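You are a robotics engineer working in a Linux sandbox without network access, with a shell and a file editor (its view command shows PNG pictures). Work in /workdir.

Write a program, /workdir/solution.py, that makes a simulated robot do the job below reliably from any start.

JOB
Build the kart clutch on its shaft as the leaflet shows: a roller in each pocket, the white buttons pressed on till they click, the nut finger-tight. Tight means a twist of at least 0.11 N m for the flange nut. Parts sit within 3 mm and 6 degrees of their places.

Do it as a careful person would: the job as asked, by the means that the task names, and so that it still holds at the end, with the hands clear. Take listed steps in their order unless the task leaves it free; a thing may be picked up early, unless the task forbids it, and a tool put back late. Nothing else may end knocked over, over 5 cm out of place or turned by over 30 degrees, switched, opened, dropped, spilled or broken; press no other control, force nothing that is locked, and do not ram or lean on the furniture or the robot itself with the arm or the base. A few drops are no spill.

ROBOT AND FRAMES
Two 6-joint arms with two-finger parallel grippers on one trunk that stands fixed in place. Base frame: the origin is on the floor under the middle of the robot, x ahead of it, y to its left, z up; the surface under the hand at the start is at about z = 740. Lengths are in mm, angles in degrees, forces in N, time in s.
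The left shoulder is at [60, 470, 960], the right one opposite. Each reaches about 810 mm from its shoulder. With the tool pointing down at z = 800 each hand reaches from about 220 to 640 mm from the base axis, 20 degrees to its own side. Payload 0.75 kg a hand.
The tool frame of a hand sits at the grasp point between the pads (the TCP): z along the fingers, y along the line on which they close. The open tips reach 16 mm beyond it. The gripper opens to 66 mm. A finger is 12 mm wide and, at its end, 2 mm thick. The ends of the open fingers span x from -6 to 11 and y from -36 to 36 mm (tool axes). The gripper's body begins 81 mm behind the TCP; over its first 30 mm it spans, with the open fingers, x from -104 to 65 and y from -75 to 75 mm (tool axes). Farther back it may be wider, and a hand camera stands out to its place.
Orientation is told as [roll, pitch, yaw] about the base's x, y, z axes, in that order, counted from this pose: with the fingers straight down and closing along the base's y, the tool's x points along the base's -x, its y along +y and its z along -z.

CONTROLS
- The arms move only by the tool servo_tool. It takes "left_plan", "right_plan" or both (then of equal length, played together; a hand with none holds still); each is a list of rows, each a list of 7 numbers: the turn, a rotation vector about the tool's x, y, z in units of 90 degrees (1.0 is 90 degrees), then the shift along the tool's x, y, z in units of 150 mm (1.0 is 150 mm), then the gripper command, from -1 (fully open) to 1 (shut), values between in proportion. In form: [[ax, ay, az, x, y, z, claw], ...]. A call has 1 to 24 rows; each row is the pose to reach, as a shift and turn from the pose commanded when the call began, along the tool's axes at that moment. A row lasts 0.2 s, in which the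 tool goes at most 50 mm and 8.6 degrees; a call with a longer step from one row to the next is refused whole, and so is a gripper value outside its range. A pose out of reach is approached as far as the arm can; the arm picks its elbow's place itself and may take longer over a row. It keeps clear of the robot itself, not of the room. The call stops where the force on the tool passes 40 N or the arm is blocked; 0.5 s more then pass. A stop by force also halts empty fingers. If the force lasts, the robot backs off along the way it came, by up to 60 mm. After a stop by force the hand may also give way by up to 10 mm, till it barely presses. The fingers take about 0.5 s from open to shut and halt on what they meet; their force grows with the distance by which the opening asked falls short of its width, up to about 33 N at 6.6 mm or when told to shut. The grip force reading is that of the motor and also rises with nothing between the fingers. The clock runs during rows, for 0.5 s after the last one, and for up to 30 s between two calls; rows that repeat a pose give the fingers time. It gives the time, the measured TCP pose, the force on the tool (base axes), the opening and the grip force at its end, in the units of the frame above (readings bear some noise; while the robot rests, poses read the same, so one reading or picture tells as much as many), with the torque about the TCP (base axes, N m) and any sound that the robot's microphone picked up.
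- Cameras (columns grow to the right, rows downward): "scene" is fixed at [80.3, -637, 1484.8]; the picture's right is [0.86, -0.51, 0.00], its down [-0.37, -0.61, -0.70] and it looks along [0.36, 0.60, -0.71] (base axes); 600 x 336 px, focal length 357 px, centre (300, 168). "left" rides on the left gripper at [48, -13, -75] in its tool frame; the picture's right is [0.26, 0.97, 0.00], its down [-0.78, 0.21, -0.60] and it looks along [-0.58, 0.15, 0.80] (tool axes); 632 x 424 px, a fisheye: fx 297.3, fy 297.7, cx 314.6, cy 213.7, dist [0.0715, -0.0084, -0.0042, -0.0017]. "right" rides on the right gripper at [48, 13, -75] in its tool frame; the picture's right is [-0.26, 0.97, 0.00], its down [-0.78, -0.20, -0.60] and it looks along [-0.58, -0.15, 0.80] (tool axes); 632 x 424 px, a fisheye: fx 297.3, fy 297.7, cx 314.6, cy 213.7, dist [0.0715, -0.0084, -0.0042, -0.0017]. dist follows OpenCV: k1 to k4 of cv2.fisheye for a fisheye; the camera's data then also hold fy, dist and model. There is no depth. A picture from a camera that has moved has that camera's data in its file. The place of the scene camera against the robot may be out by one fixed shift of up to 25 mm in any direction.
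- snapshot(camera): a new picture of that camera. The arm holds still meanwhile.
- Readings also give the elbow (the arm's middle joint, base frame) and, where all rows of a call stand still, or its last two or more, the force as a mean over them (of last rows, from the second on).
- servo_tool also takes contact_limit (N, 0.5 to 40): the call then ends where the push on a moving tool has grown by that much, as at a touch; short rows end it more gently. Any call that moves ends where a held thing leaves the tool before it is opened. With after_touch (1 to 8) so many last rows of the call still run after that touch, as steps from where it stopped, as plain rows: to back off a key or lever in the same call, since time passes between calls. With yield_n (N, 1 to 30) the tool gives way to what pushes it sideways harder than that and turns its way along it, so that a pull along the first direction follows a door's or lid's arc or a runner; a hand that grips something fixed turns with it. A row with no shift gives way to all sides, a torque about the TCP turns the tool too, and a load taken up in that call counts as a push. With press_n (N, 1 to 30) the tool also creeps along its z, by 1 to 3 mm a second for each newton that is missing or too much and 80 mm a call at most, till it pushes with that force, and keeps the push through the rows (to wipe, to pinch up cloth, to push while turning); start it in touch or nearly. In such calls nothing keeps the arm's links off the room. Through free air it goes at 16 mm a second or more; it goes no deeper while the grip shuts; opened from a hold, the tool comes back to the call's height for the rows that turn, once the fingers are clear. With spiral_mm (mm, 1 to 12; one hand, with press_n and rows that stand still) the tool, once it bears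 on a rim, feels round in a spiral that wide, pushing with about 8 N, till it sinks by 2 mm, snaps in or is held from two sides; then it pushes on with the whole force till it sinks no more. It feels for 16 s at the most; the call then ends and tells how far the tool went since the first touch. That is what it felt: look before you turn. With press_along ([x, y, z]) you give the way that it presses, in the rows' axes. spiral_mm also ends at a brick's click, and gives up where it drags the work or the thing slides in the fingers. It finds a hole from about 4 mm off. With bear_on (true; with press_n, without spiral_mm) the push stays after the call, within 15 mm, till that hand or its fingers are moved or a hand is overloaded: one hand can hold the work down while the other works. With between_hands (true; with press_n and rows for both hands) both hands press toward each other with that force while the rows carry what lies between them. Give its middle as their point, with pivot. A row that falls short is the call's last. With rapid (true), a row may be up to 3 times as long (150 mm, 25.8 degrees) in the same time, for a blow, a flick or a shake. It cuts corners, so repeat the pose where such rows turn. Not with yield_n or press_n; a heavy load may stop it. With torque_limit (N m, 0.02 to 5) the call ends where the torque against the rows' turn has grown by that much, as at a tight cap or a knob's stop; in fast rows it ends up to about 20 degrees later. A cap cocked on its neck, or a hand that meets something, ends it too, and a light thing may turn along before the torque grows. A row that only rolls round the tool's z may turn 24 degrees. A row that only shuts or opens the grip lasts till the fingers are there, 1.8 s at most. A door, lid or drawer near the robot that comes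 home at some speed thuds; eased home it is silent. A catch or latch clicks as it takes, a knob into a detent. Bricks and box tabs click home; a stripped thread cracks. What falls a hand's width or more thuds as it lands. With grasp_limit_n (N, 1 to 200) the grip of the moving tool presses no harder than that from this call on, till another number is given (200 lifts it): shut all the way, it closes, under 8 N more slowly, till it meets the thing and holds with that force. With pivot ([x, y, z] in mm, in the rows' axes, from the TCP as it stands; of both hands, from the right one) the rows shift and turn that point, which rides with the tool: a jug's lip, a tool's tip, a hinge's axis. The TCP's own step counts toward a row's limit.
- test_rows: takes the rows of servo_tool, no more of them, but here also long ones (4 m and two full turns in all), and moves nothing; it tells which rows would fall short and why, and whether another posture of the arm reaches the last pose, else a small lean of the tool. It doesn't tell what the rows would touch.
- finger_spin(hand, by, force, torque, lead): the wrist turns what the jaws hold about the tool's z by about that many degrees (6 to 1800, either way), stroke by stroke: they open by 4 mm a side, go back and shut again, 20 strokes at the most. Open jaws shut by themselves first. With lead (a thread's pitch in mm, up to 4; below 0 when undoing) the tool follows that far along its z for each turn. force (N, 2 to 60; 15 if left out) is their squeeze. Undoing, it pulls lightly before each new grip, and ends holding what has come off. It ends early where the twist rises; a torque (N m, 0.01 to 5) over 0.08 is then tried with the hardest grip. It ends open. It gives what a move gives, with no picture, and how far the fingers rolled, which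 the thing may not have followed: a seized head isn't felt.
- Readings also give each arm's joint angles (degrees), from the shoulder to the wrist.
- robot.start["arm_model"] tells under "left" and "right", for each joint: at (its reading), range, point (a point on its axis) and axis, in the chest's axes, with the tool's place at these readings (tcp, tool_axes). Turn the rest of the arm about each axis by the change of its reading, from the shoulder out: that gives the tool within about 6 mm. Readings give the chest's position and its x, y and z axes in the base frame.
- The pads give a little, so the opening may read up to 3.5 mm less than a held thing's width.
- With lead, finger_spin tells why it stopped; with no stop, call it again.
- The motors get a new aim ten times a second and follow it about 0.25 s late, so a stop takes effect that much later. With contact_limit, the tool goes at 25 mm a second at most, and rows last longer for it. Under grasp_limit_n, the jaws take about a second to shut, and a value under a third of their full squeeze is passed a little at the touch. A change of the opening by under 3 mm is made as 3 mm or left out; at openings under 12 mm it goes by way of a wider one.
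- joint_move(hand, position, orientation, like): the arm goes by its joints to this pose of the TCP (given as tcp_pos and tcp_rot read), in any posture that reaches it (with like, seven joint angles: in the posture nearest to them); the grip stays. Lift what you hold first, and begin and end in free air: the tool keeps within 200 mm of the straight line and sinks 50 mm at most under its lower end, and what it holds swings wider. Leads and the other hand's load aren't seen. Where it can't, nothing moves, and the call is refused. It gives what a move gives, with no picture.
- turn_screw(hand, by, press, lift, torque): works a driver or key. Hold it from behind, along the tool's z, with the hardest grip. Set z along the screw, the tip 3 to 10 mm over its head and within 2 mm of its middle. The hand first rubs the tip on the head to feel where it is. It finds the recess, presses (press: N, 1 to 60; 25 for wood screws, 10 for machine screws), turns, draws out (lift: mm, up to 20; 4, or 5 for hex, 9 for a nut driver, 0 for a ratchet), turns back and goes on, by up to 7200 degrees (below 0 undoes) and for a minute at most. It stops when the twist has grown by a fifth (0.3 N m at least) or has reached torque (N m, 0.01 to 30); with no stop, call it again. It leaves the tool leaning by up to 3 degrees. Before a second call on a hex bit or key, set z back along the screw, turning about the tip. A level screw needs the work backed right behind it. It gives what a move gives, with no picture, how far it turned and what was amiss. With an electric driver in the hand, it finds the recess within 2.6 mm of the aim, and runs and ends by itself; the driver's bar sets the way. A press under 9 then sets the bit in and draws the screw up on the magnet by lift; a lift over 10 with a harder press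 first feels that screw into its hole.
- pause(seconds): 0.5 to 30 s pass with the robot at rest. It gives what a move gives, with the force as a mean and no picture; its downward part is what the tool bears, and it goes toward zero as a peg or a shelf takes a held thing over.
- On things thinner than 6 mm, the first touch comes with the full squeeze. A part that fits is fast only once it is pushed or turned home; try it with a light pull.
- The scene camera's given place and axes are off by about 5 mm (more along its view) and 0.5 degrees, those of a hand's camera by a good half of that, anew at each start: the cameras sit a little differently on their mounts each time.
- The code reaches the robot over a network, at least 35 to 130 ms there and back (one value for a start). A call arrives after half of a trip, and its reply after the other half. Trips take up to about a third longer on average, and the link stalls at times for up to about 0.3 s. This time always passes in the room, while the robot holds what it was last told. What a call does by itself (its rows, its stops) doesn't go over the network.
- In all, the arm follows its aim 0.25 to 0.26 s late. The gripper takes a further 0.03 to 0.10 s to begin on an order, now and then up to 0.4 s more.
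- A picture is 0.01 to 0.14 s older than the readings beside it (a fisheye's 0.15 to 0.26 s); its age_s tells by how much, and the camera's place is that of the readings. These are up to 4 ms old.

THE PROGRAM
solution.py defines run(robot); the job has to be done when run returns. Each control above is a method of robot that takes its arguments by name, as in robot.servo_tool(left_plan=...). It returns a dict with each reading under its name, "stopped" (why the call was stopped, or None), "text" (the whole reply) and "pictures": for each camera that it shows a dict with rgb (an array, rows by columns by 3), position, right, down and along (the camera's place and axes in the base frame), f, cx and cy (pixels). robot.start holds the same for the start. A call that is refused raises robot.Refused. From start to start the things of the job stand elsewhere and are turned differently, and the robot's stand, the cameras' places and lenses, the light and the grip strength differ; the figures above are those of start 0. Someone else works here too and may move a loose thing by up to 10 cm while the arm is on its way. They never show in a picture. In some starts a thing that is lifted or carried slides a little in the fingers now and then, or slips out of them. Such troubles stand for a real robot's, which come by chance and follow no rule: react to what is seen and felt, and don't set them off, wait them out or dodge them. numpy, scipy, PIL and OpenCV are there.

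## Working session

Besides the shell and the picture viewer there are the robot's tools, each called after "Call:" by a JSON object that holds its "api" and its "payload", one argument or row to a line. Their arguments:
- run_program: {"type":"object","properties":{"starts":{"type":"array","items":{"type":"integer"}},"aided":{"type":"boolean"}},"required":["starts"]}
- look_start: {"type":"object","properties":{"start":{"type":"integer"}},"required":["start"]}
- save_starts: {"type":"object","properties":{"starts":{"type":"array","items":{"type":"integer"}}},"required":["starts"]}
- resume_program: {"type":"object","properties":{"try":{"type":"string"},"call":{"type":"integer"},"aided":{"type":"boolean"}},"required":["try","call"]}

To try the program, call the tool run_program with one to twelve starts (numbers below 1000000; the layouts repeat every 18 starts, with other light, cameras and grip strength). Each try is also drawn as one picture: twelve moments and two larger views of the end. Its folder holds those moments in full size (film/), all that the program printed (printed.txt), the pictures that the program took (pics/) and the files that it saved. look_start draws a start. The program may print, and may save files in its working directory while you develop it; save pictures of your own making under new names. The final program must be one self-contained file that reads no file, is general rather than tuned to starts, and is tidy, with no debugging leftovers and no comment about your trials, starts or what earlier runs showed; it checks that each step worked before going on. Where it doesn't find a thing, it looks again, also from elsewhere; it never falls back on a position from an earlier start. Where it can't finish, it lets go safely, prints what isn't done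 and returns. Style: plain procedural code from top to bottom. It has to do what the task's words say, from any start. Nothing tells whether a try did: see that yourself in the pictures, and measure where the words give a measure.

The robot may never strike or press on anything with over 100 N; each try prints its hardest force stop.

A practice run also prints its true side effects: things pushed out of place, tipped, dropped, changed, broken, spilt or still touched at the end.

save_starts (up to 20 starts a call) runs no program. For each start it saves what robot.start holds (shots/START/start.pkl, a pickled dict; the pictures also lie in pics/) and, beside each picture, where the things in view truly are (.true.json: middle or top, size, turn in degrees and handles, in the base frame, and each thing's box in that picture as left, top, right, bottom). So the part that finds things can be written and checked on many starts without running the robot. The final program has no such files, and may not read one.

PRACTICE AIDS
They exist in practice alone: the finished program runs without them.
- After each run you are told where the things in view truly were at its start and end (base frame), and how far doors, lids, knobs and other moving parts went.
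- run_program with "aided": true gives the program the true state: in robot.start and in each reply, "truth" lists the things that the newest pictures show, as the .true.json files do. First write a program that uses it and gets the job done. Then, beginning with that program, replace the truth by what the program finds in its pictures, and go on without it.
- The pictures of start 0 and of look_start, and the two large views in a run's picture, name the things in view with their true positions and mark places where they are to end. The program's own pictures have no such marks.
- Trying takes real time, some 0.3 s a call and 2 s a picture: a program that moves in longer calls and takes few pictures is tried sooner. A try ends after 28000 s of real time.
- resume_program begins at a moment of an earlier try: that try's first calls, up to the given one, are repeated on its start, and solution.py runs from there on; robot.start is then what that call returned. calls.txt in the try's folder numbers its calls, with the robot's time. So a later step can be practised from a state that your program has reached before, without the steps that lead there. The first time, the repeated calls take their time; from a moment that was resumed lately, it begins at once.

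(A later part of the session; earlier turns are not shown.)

```bash
cd /workdir; cat src/70_handling.py
```

```text
# ---------------------------------------------------------------- getting about

MASS = {'spacer': 0.04, 'fixed sheave': 0.35, 'idler': 0.04, 'sliding sheave': 0.3, 'ramp plate': 0.2}


def held_pose(hand):
    """Position and axes of the part in a hand."""
    (tip, tool), grip = pose(hand), HELD[hand]['grip']
    turn = tool @ grip['turn'].T
    return tip - turn @ grip['place'], turn


def in_tool(hand, points=np.zeros(3)):
    """Points of the held part in the tool frame."""
    grip = HELD[hand]['grip']
    return (points - grip['place']) @ grip['turn']


def room_at(hand, q, heights):
    """How high the hand and what it holds are over a height map."""
    points = [HAND_BODY, both_fingers(ARM[hand]['width'])]
    points += [in_tool(hand, hull_of(HELD[hand]['kind']))] if HELD[hand] else []
    tip, tool = true_tool(hand, q)
    return room_under(heights, tip + np.vstack(points) @ tool.T)


def raised(hand, q, by):
    """Joint readings with the finger tips straight higher; the tool tilts where the arm is too short."""
    tip, tool = true_tool(hand, q)
    upper = joints_for(hand, tip + by * UP, tool)
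    if not strain(upper) < strain(q) + 0.15 or not np.isfinite(strain(upper)):
        upper = nudged(hand, q, FINGER_TIP, by * UP, joints=(0, 1, 2))
    return np.clip(upper, JOINT_LOW, JOINT_HIGH)


def withdraw(robot, hand):
    """Go straight up until the hand and what it holds are over everything near."""
    heights, path = cv2.dilate(height_maps(HELD[hand])[1], disc(8)), [ARM[hand]['q']]
    while room_at(hand, path[-1], heights) < 8 and len(path) < 16:
        path.append(raised(hand, path[-1], 8))
    follow(robot, hand, path[1:], 0.25, False)


def travel(robot, hand, goal):
    """Go to these joint readings over whatever stands between, and over loose parts wherever they may be."""
    if np.abs(ARM[OTHER[hand]]['q'] - PARK[OTHER[hand]]).max() > 8 and goal is not PARK[hand]:
        travel(robot, OTHER[hand], PARK[OTHER[hand]])
    if ARM[hand]['astray']:
        reset_aim(robot, hand)
    tallest = max([KINDS[kind][2] for kind in KINDS if not fitted(kind)], default=0)
    heights = np.maximum(height_maps(HELD[hand])[1], TABLE + tallest - 6)
    out, back = [ARM[hand]['q']], [goal]
    for _ in range(30):
        rooms = [room_at(hand, q, heights) for q in np.linspace(out[-1], back[-1], 24)]
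        if min(rooms) > 14:
            break
        lower = min(out, back, key=lambda path: true_tool(hand, path[-1])[0][2])
        lower = out if rooms[0] <= 14 else back if rooms[-1] <= 14 else lower
        lower.append(raised(hand, lower[-1], 16))
    follow(robot, hand, out[1:] + back[::-1])


def look_at(robot, hand, target, distance, slant):
    """A picture of a point from this far, about `slant` degrees off the vertical."""
    turns = np.array([tool_turn(facing, lean) for facing in range(0, 360, 15) for lean in range(-20, 55, 10)])
    place = mount(hand)[0]
    ray = unit(FINGER_TIP + [14, 0, 0] - place)
    positions = target - turns @ (place + distance * ray)
    costs = pose_costs(hand, positions, turns, np.full(len(turns), 66), 0, height_maps())
    costs += ((np.degrees(np.arccos(-turns[:, 2] @ ray)) - slant) / 12) ** 2
    costs += np.abs(rough_joints(hand, positions, turns) - ARM[hand]['q']).max(1) / 150
    if not np.isfinite(costs.min()):
        raise RuntimeError('the %s hand has no place to look from' % hand)
    ARM[hand]['claw'] = -1.0
    travel(robot, hand, joints_for(hand, positions[costs.argmin()], turns[costs.argmin()]))
    return look(robot, hand)


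def nearer_hand(point):
    return min(HANDS, key=lambda hand: gap(point, SHOULDER[hand]))


def off_by(hand, point, goal):
    tip, tool = pose(hand)
    return goal - tip - tool @ point


def bring(robot, hand, point, goal, level, upright=1.5):
    """Nudge a point of the tool through free air until it is within these distances of a goal."""
    for k in range(7):
        error = off_by(hand, point, goal)
        if np.hypot(error[0], error[1]) < level + 0.1 * k and abs(error[2]) < upright:
            break
        if k and bearing(hand) > 10:
            raise RuntimeError('the %s hand bears on something' % hand)
        tip, tool = pose(hand)
        if np.linalg.norm(error) > 4:
            q = joints_for(hand, tip + error, tool)
        else:
            q = nudged(hand, ARM[hand]['q'], point, error, joints=(3, 4, 5))
            if abs(true_tool(hand, q)[0][2] - tip[2] - error[2]) > 0.7 * upright:
                q = nudged(hand, ARM[hand]['q'], point, error)
        follow(robot, hand, [q])
    dbg('bring', k, off_by(hand, point, goal))
    if gap(off_by(hand, point, goal), (0, 0)) > 3.5:
        raise RuntimeError('the %s hand is held off its place' % hand)


def slide(robot, hand, point, goal, turn=None):
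    """Move a point of the tool slowly along a straight line, the tool keeping near a turn."""
    tool, error = pose(hand)[1], off_by(hand, point, goal)
    turn = tool if turn is None else turn
    if np.linalg.norm(error) < 14 and np.linalg.norm(rotvec(turn @ tool.T)) < 2:
        path = [nudged(hand, ARM[hand]['q'], point, error)]
    else:
        path = [joints_for(hand, goal - share * error - turn @ point, turn) for share in (0.75, 0.5, 0.25, 0)]
    return follow(robot, hand, path, 0.1, False)


def arc(hand, point, centre, turn, angle):
    """Joint readings that turn the tool about the vertical from a turn on, a point of it staying at a centre."""
    turns = [rot_z(part) @ turn for part in np.linspace(0, angle, int(abs(angle) / 10) + 2)[1:]]
    return np.array([joints_for(hand, centre - turn @ point, turn) for turn in turns])


# ---------------------------------------------------------------- taking and leaving parts

def viewpoint(hand, position, turn, maps):
    """Joint readings a little back from a tool pose, and an opening, with which the camera sees what it would grip."""
    places = np.array([position - back * turn[:, 2] + up * UP for back, up in ((32, 14), (20, 24), (0, 32), (0, 25))])
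    for width in (50, 30):
        costs = pose_costs(hand, places, np.array([turn] * 4), np.full(4, width + 6), 0, maps) + [0, 0.5, 1, 3]
        if np.isfinite(costs.min()):
            return joints_for(hand, places[costs.argmin()], turn), width
    return joints_for(hand, places[-1], turn), 30


def tell_ends(view, button, position, turn):
    """Fit a lying button both ways round, and tell its open end from its cap."""
    ends = sorted([turn, turn @ rot_x(180)], key=lambda turn: (view['eye'] - position) @ turn[:, 2])
    fits = [fit_pose([view], 'button', position, turn, 3 * LEVEL, [15 * UP], tinted=True) for turn in ends]
    fits = [fit_pose([view], 'button', position, turn, 0.6 * LEVEL) for position, turn, _ in fits]
    depth = hole_depth(view, *fits[0][:2])
    dbg('  hole', depth, fits[0][2], fits[1][2])
    trust, button['trust'] = button.get('trust', 0.01), 0.04
    if depth is None or 0.1 < depth < 0.5:
        return max(fits, key=lambda fit: fit[2] + trust * fit[1][:, 2] @ button['turn'][:, 2])
    return fits[int(depth < 0.3)]


def sight(view, thing, leeway):
    """Measure a part in a close picture; tells whether it lies within some mm of where it was thought to."""
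    kind, place, stray = thing['kind'], thing['position'], thing.pop('stray', False)
    yaws = {'button': (0, 90, 180, 270), 'roller': (0, 90), 'sliding sheave': (0, 60), 'ramp plate': (0, 60)}
    poses = [(place, rot_z(yaw) @ thing['turn']) for yaw in ([0] if tumbled(thing) else yaws.get(kind, [0]))]
    others = [(position, turn) for position, turn in postures(kind, middle_of(thing), True)
              if stray and (abs(tilt_of(turn) - tilt_of(thing['turn'])) > 45 or abs(position[2] - place[2]) > 4)]
    fits = [fit_pose([view], kind, position, turn, (16 if is_lying(turn) else 8) * LEVEL,
                     twists_for(kind, turn, 48 if is_lying(turn) else 32), tinted=kind in ROLLING)
            for position, turn in poses + others]
    position, turn, support = fits[np.argmax([fit[2] * (1.1 if k < len(poses) else 1) for k, fit in enumerate(fits)])]
    if support < 0.35 and gap(place, WORK['axis']) < 6:
        position, _, support = fit_pose([view], kind, place, turn, [*4 * LEVEL, 3 * UP], 22 * LEVEL, 0.02)
    dbg('  fits', np.round([100 * fit[2] for fit in fits]))
    if support < (0.15 if kind in ROLLING else 0.3) or likeness(view, kind, position, turn) < 0.05:
        dbg('sight failed', kind, position - place, support, likeness(view, kind, position, turn))
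        thing.update(lost=not thing['fitted'])
        WORK['mistaken'] += [] if 'grip' in thing else [place]
        raise RuntimeError('the %s is not where it was' % kind)
    if kind == 'button' and is_lying(turn):
        position, turn, support = tell_ends(view, thing, position, turn)
    shifted, turned = np.linalg.norm(position - place), np.linalg.norm(rotvec(turn @ thing['turn'].T))
    dbg('sight', kind, position - place, turned, tilt_of(turn), support, likeness(view, kind, position, turn))
    thing.update(position=position, turn=turn)
    return shifted < leeway and turned < 6 + leeway


def note_grip(view, position, turn):
    """Keep how the part lies in the hand that took this picture."""
    thing = HELD[view['hand']]
    thing['grip'] = dict(thing['grip'], place=(view['tip'] - position) @ turn, turn=turn.T @ view['tool'])


def reach(robot, hand, thing, grip):
    """Bring the open fingers down on a part; tells whether it lay so that this grip could be taken."""
    q, width = viewpoint(hand, *tool_for(grip, thing['position'], thing['turn']), height_maps(thing))
    ARM[hand]['claw'] = 1 - width / 33
    travel(robot, hand, q)
    if not sight(look(robot, hand), thing, 1.3 if 'snug' in grip else 6):
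        return False
    position, turn = tool_for(grip, thing['position'], thing['turn'])
    tips = position + turn @ FINGER_TIP
    above = max(top_of(thing) + 6 - tips[2], 10) * UP
    ARM[hand]['claw'] = 1 - (grip['width'] + SLACK + 1) / 33
    follow(robot, hand, [joints_for(hand, position + above, turn)], 0.3)
    bring(robot, hand, FINGER_TIP, tips + above, 1.2, 4)
    for _ in range(3):
        if abs(off_by(hand, FINGER_TIP, tips)[2]) > 0.9:
            slide(robot, hand, FINGER_TIP, tips)
    dbg('down', off_by(hand, FINGER_TIP, tips), ARM[hand]['force'])
    if off_by(hand, FINGER_TIP, tips)[2] < -4.5:
        raise RuntimeError('the fingers met something over the %s' % thing['kind'])
    return True


def take(robot, hand, thing, grip):
    """Shut the fingers on a part, and measure how it lies in them."""
    width = set_grip(robot, hand, 0)
    dbg('gripped', width)
    if not -5 < width - grip['width'] < 2.5 and (not grip['risk'] or width < 8):
        set_grip(robot, hand, max(width, grip['width']) + SLACK)
        thing['stray'] = gap(thing['position'], WORK['axis']) > 25
        raise RuntimeError('the grip on the %s missed' % thing['kind'])
    view = look(robot, hand)
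    across = unit(at_height(view['tool'][:, 1], 0))
    middle = thing['position'] + across * ((view['tip'] + view['tool'] @ FINGER_TIP - thing['position']) @ across)
    position, turn, _ = fit_pose([view], thing['kind'], middle, thing['turn'], [0.7 * across, 4 * np.cross(UP, across)],
                                 twists_for(thing['kind'], thing['turn'], 10), 0.04, thing['kind'] in ROLLING)
    dbg('in hand', (position - middle) @ np.array([np.cross(across, UP), across, UP]).T, _)
    HELD[hand], LOAD[hand], thing['grip'] = thing, MASS.get(thing['kind'], 0.0), grip
    note_grip(view, position, turn)


def check_grip(view):
    """Measure again how the part lies in the hand; tells whether it has stayed as it was."""
    hand = view['hand']
    (position, turn), (x, y, z), kind = held_pose(hand), view['tool'].T, HELD[hand]['kind']
    doubt = [2 * x, y, 3.5 * z] if kind in ROLLING else [0.7 * x, 0.7 * y]
    fits = [fit_pose([view], kind, position, turn, shifts, twists, 0.03, kind == 'roller')
            for shifts, twists in ((doubt, []), ([7 * x, y, 7 * z], []), ([7 * x, y, 7 * z], [16 * y]))]
    best = np.argmax([fit[2] for fit in fits] / np.array([1, 1.25, 1.6 if kind in ROLLING else 1.35]))
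    dbg('regrip', best, (fits[0][0] - position) @ view['tool'], (fits[best][0] - position) @ view['tool'], rotvec(fits[2][1] @ turn.T) @ y, np.round([100 * fit[2] for fit in fits]))
    found = fits[best][2] > (0.15 if kind == 'roller' else 0.3)
    if found:
        note_grip(view, *fits[best][:2])
    if not found or best and kind in ('nut', 'button'):
        raise RuntimeError('the %s has shifted too far in the fingers' % kind)
    return best == 0


def without_held(view):
    position, turn = held_pose(view['hand'])
    return masked(view, position + hull_of(HELD[view['hand']]['kind']) @ turn.T)


def hover(robot, hand, position, turn):
    """Carry the held part to a pose in the air; gives a picture in which its place in the hand is known."""
    travel(robot, hand, joints_for(hand, *tool_for(HELD[hand]['grip'], position, turn)))
    for _ in range(3):
        view = look(robot, hand)
        if check_grip(view):
            break
        q = joints_for(hand, *tool_for(HELD[hand]['grip'], position, turn))
        if not np.isfinite(strain(q)):
            raise RuntimeError('the %s has turned too far in the fingers' % HELD[hand]['kind'])
        follow(robot, hand, [q], 0.2)
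    return view


def feel_round(robot, hand, point, radius):
    """Circle with a light push, so that a part finds its way past the edge it rests on."""
    q = ARM[hand]['q']
    path = [nudged(hand, q, point, radius * heading(angle) - 3 * UP, radius * heading(2 * angle)[1])
            for angle in range(0, 450, 45)]
    follow(robot, hand, path + [nudged(hand, q, point, -3 * UP)], 0.08, False)


def work_down(robot, hand, point, goal, edges, leeway):
    """Lower a point of the held part past edges at these heights over a goal; gives the height that is left."""
    turn, radii, stalls, lifts = pose(hand)[1], [3, 4, 5, 6], 0, 0
    for _ in range(60):
        left = -off_by(hand, point, goal)[2]
        if left < 1:
            break
        step = np.clip(min([left - edge for edge in edges if edge < left + 3] + [left]) + 2, 5.5, 13)
        slide(robot, hand, point, goal + max(left - step, -2) * UP, turn)
        error = off_by(hand, point, goal)
        dbg('sink', left, step, error, ARM[hand]['force'])
        stalls = stalls + 1 if left + error[2] < 1.5 else 0
        if stalls <= (0 if bearing(hand) > 3.5 else 2) and bearing(hand) < 14:
            continue
        if -error[2] < leeway or not radii:
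            break
        stalls = 0
        if lifts < 3 and gap(error, (0, 0)) > 1.6 and any(abs(error[2] + edge) < 2.5 for edge in edges):
            lifts += 1
            slide(robot, hand, point, goal + (6 - error[2]) * UP, turn)
            bring(robot, hand, point, goal + (4 - error[2]) * UP, 0.8, 2)
            continue
        feel_round(robot, hand, point, radii.pop(0))
        dbg('felt', off_by(hand, point, goal), ARM[hand]['force'])
        if off_by(hand, point, goal)[2] - error[2] > 1.8:
            goal = goal - 0.7 * at_height(off_by(hand, point, goal), 0)
    return -off_by(hand, point, goal)[2]


def let_go(robot, hand):
    """Open the fingers round the held part and lift them clear."""
    thing = HELD[hand]
    rest(robot, hand)
    thing['position'], thing['turn'] = held_pose(hand)
    LOAD[hand], HELD[hand] = 0.0, None
    set_grip(robot, hand, ARM[hand]['width'] + SLACK + 2)
    withdraw(robot, hand)


def put_down(robot, hand, position, turn):
    """Set the held part on the bench."""
    thing = HELD[hand]
    kind, stray = thing['kind'], tumbled(thing)
    travel(robot, hand, joints_for(hand, *tool_for(thing['grip'], position + 18 * UP, turn)))
    work_down(robot, hand, in_tool(hand), position - 0.5 * UP, [], 25)
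    dbg('put down', off_by(hand, in_tool(hand), position))
    let_go(robot, hand)
    tilt = min(TILTS.get(kind, [0]), key=lambda tilt: abs(tilt - tilt_of(thing['turn'])))
    yaw = azimuth(thing['turn'][:, 2] if tilt % 180 else thing['turn'][:, 0])
    position, turn = rest_pose(kind, at_height(middle_of(thing), TABLE), rot_z(yaw) @ rot_y(tilt))
    thing.update(position=position, turn=turn, stray=stray)


def free_hands(robot):
    """After a setback: lift both hands clear, and put down what they hold."""
    for hand in HANDS:
        rest(robot, hand)
        if HELD[hand] and (HELD[hand]['fitted'] or HELD[hand].get('started')):
            let_go(robot, hand)
        withdraw(robot, hand)
        if HELD[hand]:
            thing, maps = HELD[hand], height_maps(HELD[hand])
            stops = bench_stops(thing, (thing if tumbled(thing) else resting(thing))['turn'], maps)
            costs = grip_costs([thing['grip']], stops, 25, maps)[HANDS.index(hand), :, 0]
            put_down(robot, hand, *stops[costs.argmin()])


def without_clutch(views):
    built = WORK['axis'] + np.vstack([circle(52, z)[:, 0] for z in (40, 110)])
    return [masked(view, built) for view in views] if fitted('fixed sheave') else views


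def seek(robot, kind):
    """Look for parts that went missing: round where they were, then over the whole bench."""
    places = [thing['position'] for thing in THINGS if thing['lost']]
    THINGS[:] = [thing for thing in THINGS if not thing['lost']]
    for place in places:
        targets = [at_height(place, TABLE) + 50 * heading(angle) for angle in (0, 120, 240)]
        views = [look_at(robot, nearer_hand(place), target, 300, 15) for target in targets]
        find_parts(without_clutch(views), place, stray=True)
    for swing in (7, -6, 0):
        if loose(kind):
            break
        for hand in HANDS:
            travel(robot, hand, PARK[hand])
        views = without_clutch(survey(robot, swing))
        WORK['mistaken'] = WORK['mistaken'] if swing else []
        THINGS[:] = [thing for thing in THINGS if thing['fitted']]
        find_parts(views, stray=True)
    if not loose(kind):
        raise LookupError('no %s is to be seen' % kind)
```

```bash
cd /workdir; cat src/80_rings.py src/85_pockets.py src/90_run.py
```

```text
# ---------------------------------------------------------------- parts that go on the shaft

# The heights over the bench at which a part's foot meets an edge on its way down, and its seat.
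STAGES = {'spacer': (126, 112, 30), 'fixed sheave': (126, 112, 40), 'idler': (126, 112, 98, 52),
          'sliding sheave': (126, 112, 98, 66), 'ramp plate': (126, 112, 108, 98), 'washer': (126, 114),
          'nut': (126, 119)}
NUT_PITCH, NUT_TORQUE = 1.5, 0.22


def fit_on_shaft(views, thing, seat):
    """The pose along the shaft at which a part lies best on these pictures, and its support."""
    kind, turn = thing['kind'], rot_z(azimuth(thing['turn'][:, 0]))
    fits = [fit_pose(views, kind, seat + z * UP, turn, [*1.5 * LEVEL, 5 * UP], twists_for(kind, turn, 30), 0.03)
            for z in range(0, int(SHAFT_TOP) + 6 - STAGES[kind][-1], 8)]
    scores = [support + 0.2 * likeness(views[0], kind, position, turn) for position, turn, support in fits]
    position, turn, support = fits[np.argmax(scores + 0.03 * np.eye(len(fits))[0])]
    if position[2] > seat[2] + 4:
        position, _, support = fit_pose(views, kind, position, turn, [*3 * LEVEL, 5 * UP], 22 * LEVEL, 0.02)
    dbg('on shaft', kind, position - seat, support, np.round(100 * np.array(scores)))
    return position, turn, support


def check_on_shaft(robot, hand, thing):
    """Look along the shaft for a part, and from lower down if in doubt; tells whether it is on its seat."""
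    seat, views = WORK['axis'] + STAGES[thing['kind']][-1] * UP, []
    for slant in (38, 62):
        views.append(look_at(robot, hand, seat + 12 * UP, 170, slant))
        position, turn, support = fit_on_shaft(views, thing, seat)
        if support > 0.3 and position[2] < seat[2] + 2.5:
            break
    thing.update(position=position, turn=turn, lost=support <= 0.3)
    seated = support > 0.3 and position[2] < seat[2] + 4
    if seated:
        thing.update({'started': True} if thing['kind'] == 'nut' else {'position': seat, 'fitted': True})
    return seated


def thread_on(robot, hand, seat):
    """Lower the held ring over the shaft to its seat."""
    thing, axis = HELD[hand], WORK['axis']
    stages = np.array(STAGES[thing['kind']])
    hover(robot, hand, axis + (SHAFT_TOP + 10) * UP, seat[1])
    bring(robot, hand, in_tool(hand), axis + (SHAFT_TOP + 6) * UP, 0.9, 2.5)
    left = work_down(robot, hand, in_tool(hand), seat[0], stages - stages[-1], 4.5)
    if left + stages[-1] > SHAFT_TOP - 4.5:
        raise RuntimeError('the %s does not go over the shaft' % thing['kind'])
    let_go(robot, hand)
    if not check_on_shaft(robot, hand, thing):
        raise RuntimeError('the %s is not down on its seat' % thing['kind'])


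def start_nut(robot, hand, seat):
    """Set the held nut on the top of the thread."""
    top = WORK['axis'] + (SHAFT_TOP - 1) * UP
    hover(robot, hand, top + 10 * UP, seat[1])
    bring(robot, hand, in_tool(hand), top + 6 * UP, 0.6, 2)
    work_down(robot, hand, in_tool(hand), top - 4 * UP, [4], 9)
    feel_round(robot, hand, in_tool(hand), 2)
    dbg('nut on', held_pose(hand)[0] - top, ARM[hand]['force'])
    if gap(held_pose(hand)[0], top) > 4.5:
        raise RuntimeError('the nut does not sit on the thread')


def twist_nut(robot, hand, centre, turn, stroke):
    """Turn the held nut by one stroke; tells whether the twist stopped it again and again."""
    done, halts = 0, 0
    while halts < 3:
        step = min(stroke - done, 30) if halts else stroke - done
        ran = follow(robot, hand, arc(hand, in_tool(hand), centre - 1 * UP, rot_z(-done) @ turn, -step), 0.9, False,
                     torque_limit=NUT_TORQUE)
        if ran and done + step > stroke - 1:
            return False
        before, done = done, -rotvec(pose(hand)[1] @ turn.T)[2]
        halts = 0 if ran else halts + 1 if done - before < 15 else 1
        dbg('halt', done, ARM[hand]['width'], robot.last[hand + '_ft_torque'])
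    return True


def screw_on(robot, hand, seat):
    """Start the held nut on the thread and turn it, stroke by stroke, until it is tight."""
    nut = HELD[hand]
    if not nut.get('started'):
        start_nut(robot, hand, seat)
    foot, turn = in_tool(hand), tool_for(nut['grip'], *seat)[1]
    centre = (held_pose(hand)[0] + at_height(WORK['axis'], held_pose(hand)[0][2])) / 2
    nut.update(started=True, position=centre.copy())
    lowest = centre[2] - 6 if seat[0][2] == TABLE + STAGES['nut'][-1] else TABLE + STAGES['nut'][-1]
    stroke = 120 if np.isfinite(strain(arc(hand, foot, centre, turn, -120))).all() else 60
    for _ in range(2200 // stroke):
        tight = twist_nut(robot, hand, centre, turn, stroke)
        dbg('stroke', off_by(hand, foot, centre), ARM[hand]['force'], robot.last[hand + '_ft_torque'], ARM[hand]['width'])
        if tight:
            break
        HELD[hand] = None
        set_grip(robot, hand, 29)
        centre[2] = max(centre[2] - stroke / 360 * NUT_PITCH, lowest)
        follow(robot, hand, arc(hand, foot, centre, rot_z(-stroke) @ turn, stroke), 1.4, False)
        bring(robot, hand, foot, centre, 1.2, 1.2)
        if set_grip(robot, hand, 0) > 21.5:
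            centre[2], lowest = centre[2] + 1.2, lowest + 1.2
        HELD[hand] = nut
    let_go(robot, hand)
    seated = check_on_shaft(robot, hand, nut)
    nut.update(fitted=seated and tight, started=seated or tight)
    if not nut['fitted']:
        raise RuntimeError('the nut has not run down tight')


# ---------------------------------------------------------------- rollers and buttons

# radius and height on the sliding sheave of a part's middle, and the angles at which there is a place for it
SHEAVE_PLACES = {'roller': (POCKET_RADIUS, 21.0, POCKETS), 'button': (POST_RADIUS, 34.0, POSTS)}
ROLLER_DROP, PIN_LENGTH, HARDEST_PRESS = 3.0, 10.0, 37.0
LEAFLET_YAW = 180 - POSTS[0]


def sheave():
    """The fitted sliding sheave, or one that stands for it until then."""
    to_come = {'position': WORK['axis'] + STAGES['sliding sheave'][-1] * UP, 'turn': np.eye(3)}
    return (fitted('sliding sheave') + [to_come])[0]


def sheave_place(kind, angle):
    radius, z, _ = SHEAVE_PLACES[kind]
    return sheave()['position'] + sheave()['turn'] @ (radius * heading(angle) + z * UP)


def move_sheave(position, turn):
    """Note a new pose of the sheave and of what sits on it."""
    sheave().update(position=position, turn=turn)
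    for thing in fitted('roller') + fitted('button'):
        thing['position'] = sheave_place(thing['kind'], thing['angle'])


def seats_for(kind):
    """The poses in which the next part of a kind may be fitted."""
    turn = sheave()['turn']
    started = [(thing['position'], thing['turn']) for thing in loose(kind) if thing.get('started')]
    if started:
        return started
    if kind in STAGES:
        yaws = range(0, 360, 120 if kind == 'ramp plate' else 15)
        return [(WORK['axis'] + STAGES[kind][-1] * UP, turn @ rot_z(yaw)) for yaw in yaws]
    angles = [angle for angle in SHEAVE_PLACES[kind][2] if all(angle != thing['angle'] for thing in fitted(kind))]
    if kind == 'roller':
        return [(sheave_place(kind, angle) + ROLLER_DROP * UP, turn @ lying(angle + side) @ rot_z(roll))
                for angle in angles for side in (90, -90) for roll in range(0, 360, 10)]
    return [(sheave_place(kind, angle), rot_z(yaw)) for angle in angles for yaw in range(0, 360, 10)]


def sight_sheave(view, angle):
    """Measure the sheave, which may have turned by up to this angle."""
    seat, turn = WORK['axis'] + STAGES['sliding sheave'][-1] * UP, sheave()['turn']
    position, turn, support = fit_pose([view], 'sliding sheave', seat, turn, 3.5 * LEVEL, [angle * UP], 0.02)
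    dbg('sheave', position - seat, rotvec(turn @ sheave()['turn'].T)[2], support)
    if support > 0.3:
        move_sheave(position, turn)


def in_pocket(view, angle, expected):
    """Whether a picture shows a roller lying in the pocket at this angle."""
    place, turn = sheave_place('roller', angle), sheave()['turn'] @ lying(angle + 90)
    if likeness(view, 'roller', place, turn) < (0.15 if expected else 0.4):
        return False
    position = fit_pose([view], 'roller', place, turn, 8 * LEVEL, [30 * UP], 0.04, True)[0]
    dbg('pocket', angle, (position - place) @ turn, likeness(view, 'roller', place, turn))
    return gap(position, place) < 6


def inspect_sheave(robot):
    """Look down on the sheave, and note how it stands and which pockets hold a roller."""
    expected, full = {thing['angle'] for thing in fitted('roller')}, set()
    for aside in (0, 40, -40):
        view = look_at(robot, nearer_hand(WORK['axis']), sheave()['position'] + [0, aside, 22], 190, 8)
        sight_sheave(view, 50)
        full |= {angle for angle in POCKETS if in_pocket(view, angle, angle in expected)}
        if full >= expected:
            break
    THINGS[:] = [thing for thing in THINGS if thing['kind'] != 'roller' or not thing['fitted']]
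    THINGS.extend({'kind': 'roller', 'position': sheave_place('roller', angle), 'turn': lying(0), 'angle': angle,
                   'fitted': True, 'lost': False} for angle in full)


def hover_over_sheave(robot, hand, seat, rise):
    """Bring the held part over its place on the sheave, and give that place as measured from there."""
    thing = HELD[hand]
    kind = thing['kind']
    thing['angle'] = min(SHEAVE_PLACES[kind][2], key=lambda angle: gap(sheave_place(kind, angle), seat[0]))
    sight_sheave(without_held(hover(robot, hand, seat[0] + rise * UP, seat[1])), 5)
    return sheave_place(kind, thing['angle'])


def lay_roller(robot, hand, seat):
    """Lay the held roller in its pocket and look whether it is there."""
    roller = HELD[hand]
    goal = hover_over_sheave(robot, hand, seat, 17) + ROLLER_DROP * UP
    bring(robot, hand, in_tool(hand), goal + 12 * UP, 0.9, 3)
    if work_down(robot, hand, in_tool(hand), goal, [7], 3.5) > 4.5:
        raise RuntimeError('the roller does not go into its pocket')
    let_go(robot, hand)
    roller['fitted'] = True
    inspect_sheave(robot)
    if all(thing['angle'] != roller['angle'] for thing in fitted('roller')):
        raise RuntimeError('the roller is not in its pocket')


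def clicked():
    return any('snap' in sound or 'click' in sound for sound in HEARD)


def press_home(robot, hand, point):
    """Push harder and harder until a click is heard, or the point sinks as it does beside a pin."""
    q, force, start = ARM[hand]['q'], 0.0, -off_by(hand, point, np.zeros(3))
    while not clicked() and ARM[hand]['force'][2] < HARDEST_PRESS and force < 70:
        force += np.clip(0.6 * (HARDEST_PRESS + 1.5 - ARM[hand]['force'][2]), 1, 4)
        if not bear_down(robot, hand, point, q, force) or off_by(hand, point, start)[2] > 11.5:
            break
        dbg('press', force, off_by(hand, point, start), ARM[hand]['force'])
    bear_down(robot, hand, point, q, 0)


def on_pin(robot, hand, seat):
    """Lower the held button onto its pin; tells whether it went on."""
    goal = hover_over_sheave(robot, hand, seat, 18) + foot_of('button') * UP
    foot = in_tool(hand, foot_of('button') * UP)
    bring(robot, hand, foot, goal + (PIN_LENGTH + 4) * UP, 0.6, 1.5)
    HEARD.clear()
    left = work_down(robot, hand, foot, goal - 1 * UP, [PIN_LENGTH + 1], 5)
    sight_sheave(without_held(look(robot, hand)), 15)
    dbg('on pin', left, off_by(hand, foot, sheave_place('button', HELD[hand]['angle']) + foot_of('button') * UP))
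    return left < 5.5 and gap(held_pose(hand)[0], sheave_place('button', HELD[hand]['angle'])) < 5.5


def seat_button(robot, hand, seat):
    """Put the held button on its pin and press it until it clicks."""
    button = HELD[hand]
    if not on_pin(robot, hand, seat):
        withdraw(robot, hand)
        if not on_pin(robot, hand, seat):
            raise RuntimeError('the button does not go on its pin')
    press_home(robot, hand, in_tool(hand, foot_of('button') * UP))
    if not clicked():
        raise RuntimeError('the button does not click')
    button['fitted'] = True
    let_go(robot, hand)
    button.update(position=sheave_place('button', button['angle']), turn=np.eye(3))
    inspect_sheave(robot)


def ease_of_seats(kind, angle):
    """The cost of the best free seat, were the sheave turned by this angle."""
    position, turn, part = sheave()['position'], sheave()['turn'], resting(loose(kind)[0])
    move_sheave(position, rot_z(angle) @ turn)
    cost = seat_costs(part, final_grips(part), seats_for(kind), height_maps()).min()
    move_sheave(position, turn)
    return cost


def twist_by_hub(robot, thing, plan):
    """Turn a fitted part about the shaft as planned."""
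    hand, (seat, wanted) = plan['hand'], plan['goal']
    if reach(robot, hand, thing, plan['grip']):
        take(robot, hand, thing, plan['grip'])
        LOAD[hand] = 0.0
        position, turn = held_pose(hand)
        follow(robot, hand, arc(hand, in_tool(hand), position, pose(hand)[1], rotvec(wanted @ turn.T)[2]), 0.6, False)
        let_go(robot, hand)
    thing.update(position=seat, turn=rot_z(azimuth(thing['turn'][:, 0])))
    move_sheave(sheave()['position'], thing['turn'])


def turn_sheave(robot, kind):
    """Turn the sheave if that brings a free seat into easy reach."""
    now = ease_of_seats(kind, 0)
    if now < 2:
        return
    plans = {angle: plan_twist(sheave(), angle) for angle in (-90, -60, -30, 30, 60, 90)}
    totals = {angle: min(ease_of_seats(kind, angle), 20) + 0.2 * plans[angle]['cost'] for angle in plans}
    angle = min(totals, key=totals.get)
    dbg('turn sheave', now, totals)
    if totals[angle] <= now - 0.5:
        twist_by_hub(robot, sheave(), plans[angle])
        inspect_sheave(robot)


def skew():
    """The turn that the fitted ramp plate lacks to stand as in the leaflet's top view."""
    return wrap(LEAFLET_YAW - azimuth(fitted('ramp plate')[0]['turn'][:, 0]), 120)


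def square_up(robot):
    """Turn the closed clutch so that a button faces the robot, and look how it stands then."""
    plate = fitted('ramp plate')[0]
    angles = [angle for angle in skew() + np.array([-120, 0, 120]) if abs(angle) < 90]
    plan = min((plan_twist(plate, angle) for angle in angles), key=lambda plan: plan['cost'])
    dbg('square up', skew(), plan['hand'], plan['cost'], lean_of(plate['turn'] @ plan['grip']['turn']))
    if np.isfinite(plan['cost']):
        twist_by_hub(robot, plate, plan)
    view = look_at(robot, nearer_hand(WORK['axis']), plate['position'] + 4 * UP, 190, 8)
    _, turn, support = fit_pose([view], 'ramp plate', plate['position'], plate['turn'], 3.5 * LEVEL, [60 * UP], 0.02)
    dbg('squared', skew(), rotvec(turn @ plate['turn'].T)[2], support)
    if support > 0.3:
        plate['turn'] = turn
        move_sheave(sheave()['position'], turn)


# ---------------------------------------------------------------- the job

ORDER = ['spacer', 'fixed sheave', 'idler', 'sliding sheave', 'roller', 'button', 'ramp plate', 'washer', 'nut']
FITTERS = {'roller': lay_roller, 'button': seat_button, 'nut': screw_on}


def get_bearings(robot):
    """Calibrate the arms and map the bench; tells whether that worked."""
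    views = []
    for swing in (0, 7, -6):
        views += survey(robot, swing)
        if calibrate(views) and find_bench(views):
            map_ground()
            find_parts(views)
            return True
    return False


def carry_out(robot, thing, plan):
    """Take a part and bring it to its goal; a tool pose at which that goes wrong is shunned from then on."""
    hand, grip = plan['hand'], plan['grip']
    dbg('==', thing['kind'], hand, plan['cost'], plan['move'], lean_of(thing['turn'] @ grip['turn']), lean_of(plan['goal'][1] @ grip['turn']))
    if not np.isfinite(plan['cost']):
        thing['lost'] = True
        WORK['beyond reach'] += 1
        raise (LookupError if WORK['beyond reach'] > 2 else RuntimeError)('the %s is beyond reach' % thing['kind'])
    WORK['failed'].append((hand, *tool_for(grip, thing['position'], thing['turn'])))
    if reach(robot, hand, thing, grip):
        take(robot, hand, thing, grip)
        WORK['failed'][-1] = (hand, *tool_for(grip, *plan['goal']))
        if plan['move'] == 'fit':
            FITTERS.get(thing['kind'], thread_on)(robot, hand, plan['goal'])
        else:
            put_down(robot, hand, *plan['goal'])
    WORK['failed'].pop()


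def advance(robot, kind):
    """Make one move toward fitting the next part of a kind."""
    if not loose(kind) or any(thing['lost'] for thing in THINGS):
        seek(robot, kind)
    if kind in ('fixed sheave', 'sliding sheave'):
        for thing in THINGS:
            if thing['kind'] != kind and not thing['fitted'] and thing.get('shifts', 0) < 10 and in_shadow(thing):
                thing['shifts'] = thing.get('shifts', 0) + 1
                plan = plan_move(thing, seats_for(thing['kind']), detour=True)
                if np.isfinite(plan['cost']):
                    return carry_out(robot, thing, plan)
    if kind == 'washer' and abs(skew()) > 2.5 and WORK['squarings'] < 4:
        WORK['squarings'] += 1
        return square_up(robot)
    if kind in SHEAVE_PLACES:
        turn_sheave(robot, kind)
    seats = seats_for(kind)
    thing = min(loose(kind), key=lambda thing: (not tumbled(thing), plan_direct(thing, seats)['cost']))
    carry_out(robot, thing, plan_move(thing, seats))


def still_to_fit():
    return [kind for kind in ORDER for _ in range(KINDS[kind][0] - len(fitted(kind)))]


def recover(robot):
    """After a setback: get the hands clear, and see how the open clutch stands."""
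    free_hands(robot)
    shafted = [thing for thing in THINGS if on_shaft(thing) and not thing['fitted']]
    for thing in shafted:
        check_on_shaft(robot, nearer_hand(WORK['axis']), thing)
    if fitted('sliding sheave') and not fitted('ramp plate') and not shafted:
        inspect_sheave(robot)


def build(robot):
    """Fit the parts in their order, trying again after setbacks."""
    fewest, setbacks, moves, upset = len(still_to_fit()), 0, 0, False
    while setbacks < 9 and moves < 30:
        try:
            if upset:
                recover(robot)
            upset = False
            if not still_to_fit() or setbacks > 6:
                break
            advance(robot, still_to_fit()[0])
        except (RuntimeError, ValueError, cv2.error, robot.Refused) as setback:
            print('setback:', setback)
            dbg('SETBACK', setback)
            setbacks, upset = setbacks + 1, True
        except LookupError as loss:
            print(loss)
            break
        moves += 1
        if len(still_to_fit()) < fewest:
            fewest, setbacks, moves = len(still_to_fit()), 0, 0


def stand_down(robot):
    """Set down whatever a hand still holds, and park both arms."""
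    for hand in HANDS:
        if HELD[hand]:
            work_down(robot, hand, in_tool(hand), at_height(held_pose(hand)[0], TABLE), [], np.inf)
            let_go(robot, hand)
        withdraw(robot, hand)
    for hand in HANDS:
        travel(robot, hand, PARK[hand])


def run(robot):
    """Do the job, and print how far it got."""
    wake_arms(robot)
    try:
        if get_bearings(robot):
            build(robot)
            stand_down(robot)
    except (RuntimeError, ValueError, LookupError, cv2.error, robot.Refused) as setback:
        print('setback:', setback)
    undone = still_to_fit() or (['turning the clutch as the leaflet shows'] if abs(skew()) > 6 else [])
    print('not done: ' + ', '.join(undone) if undone else 'the clutch is built')
```

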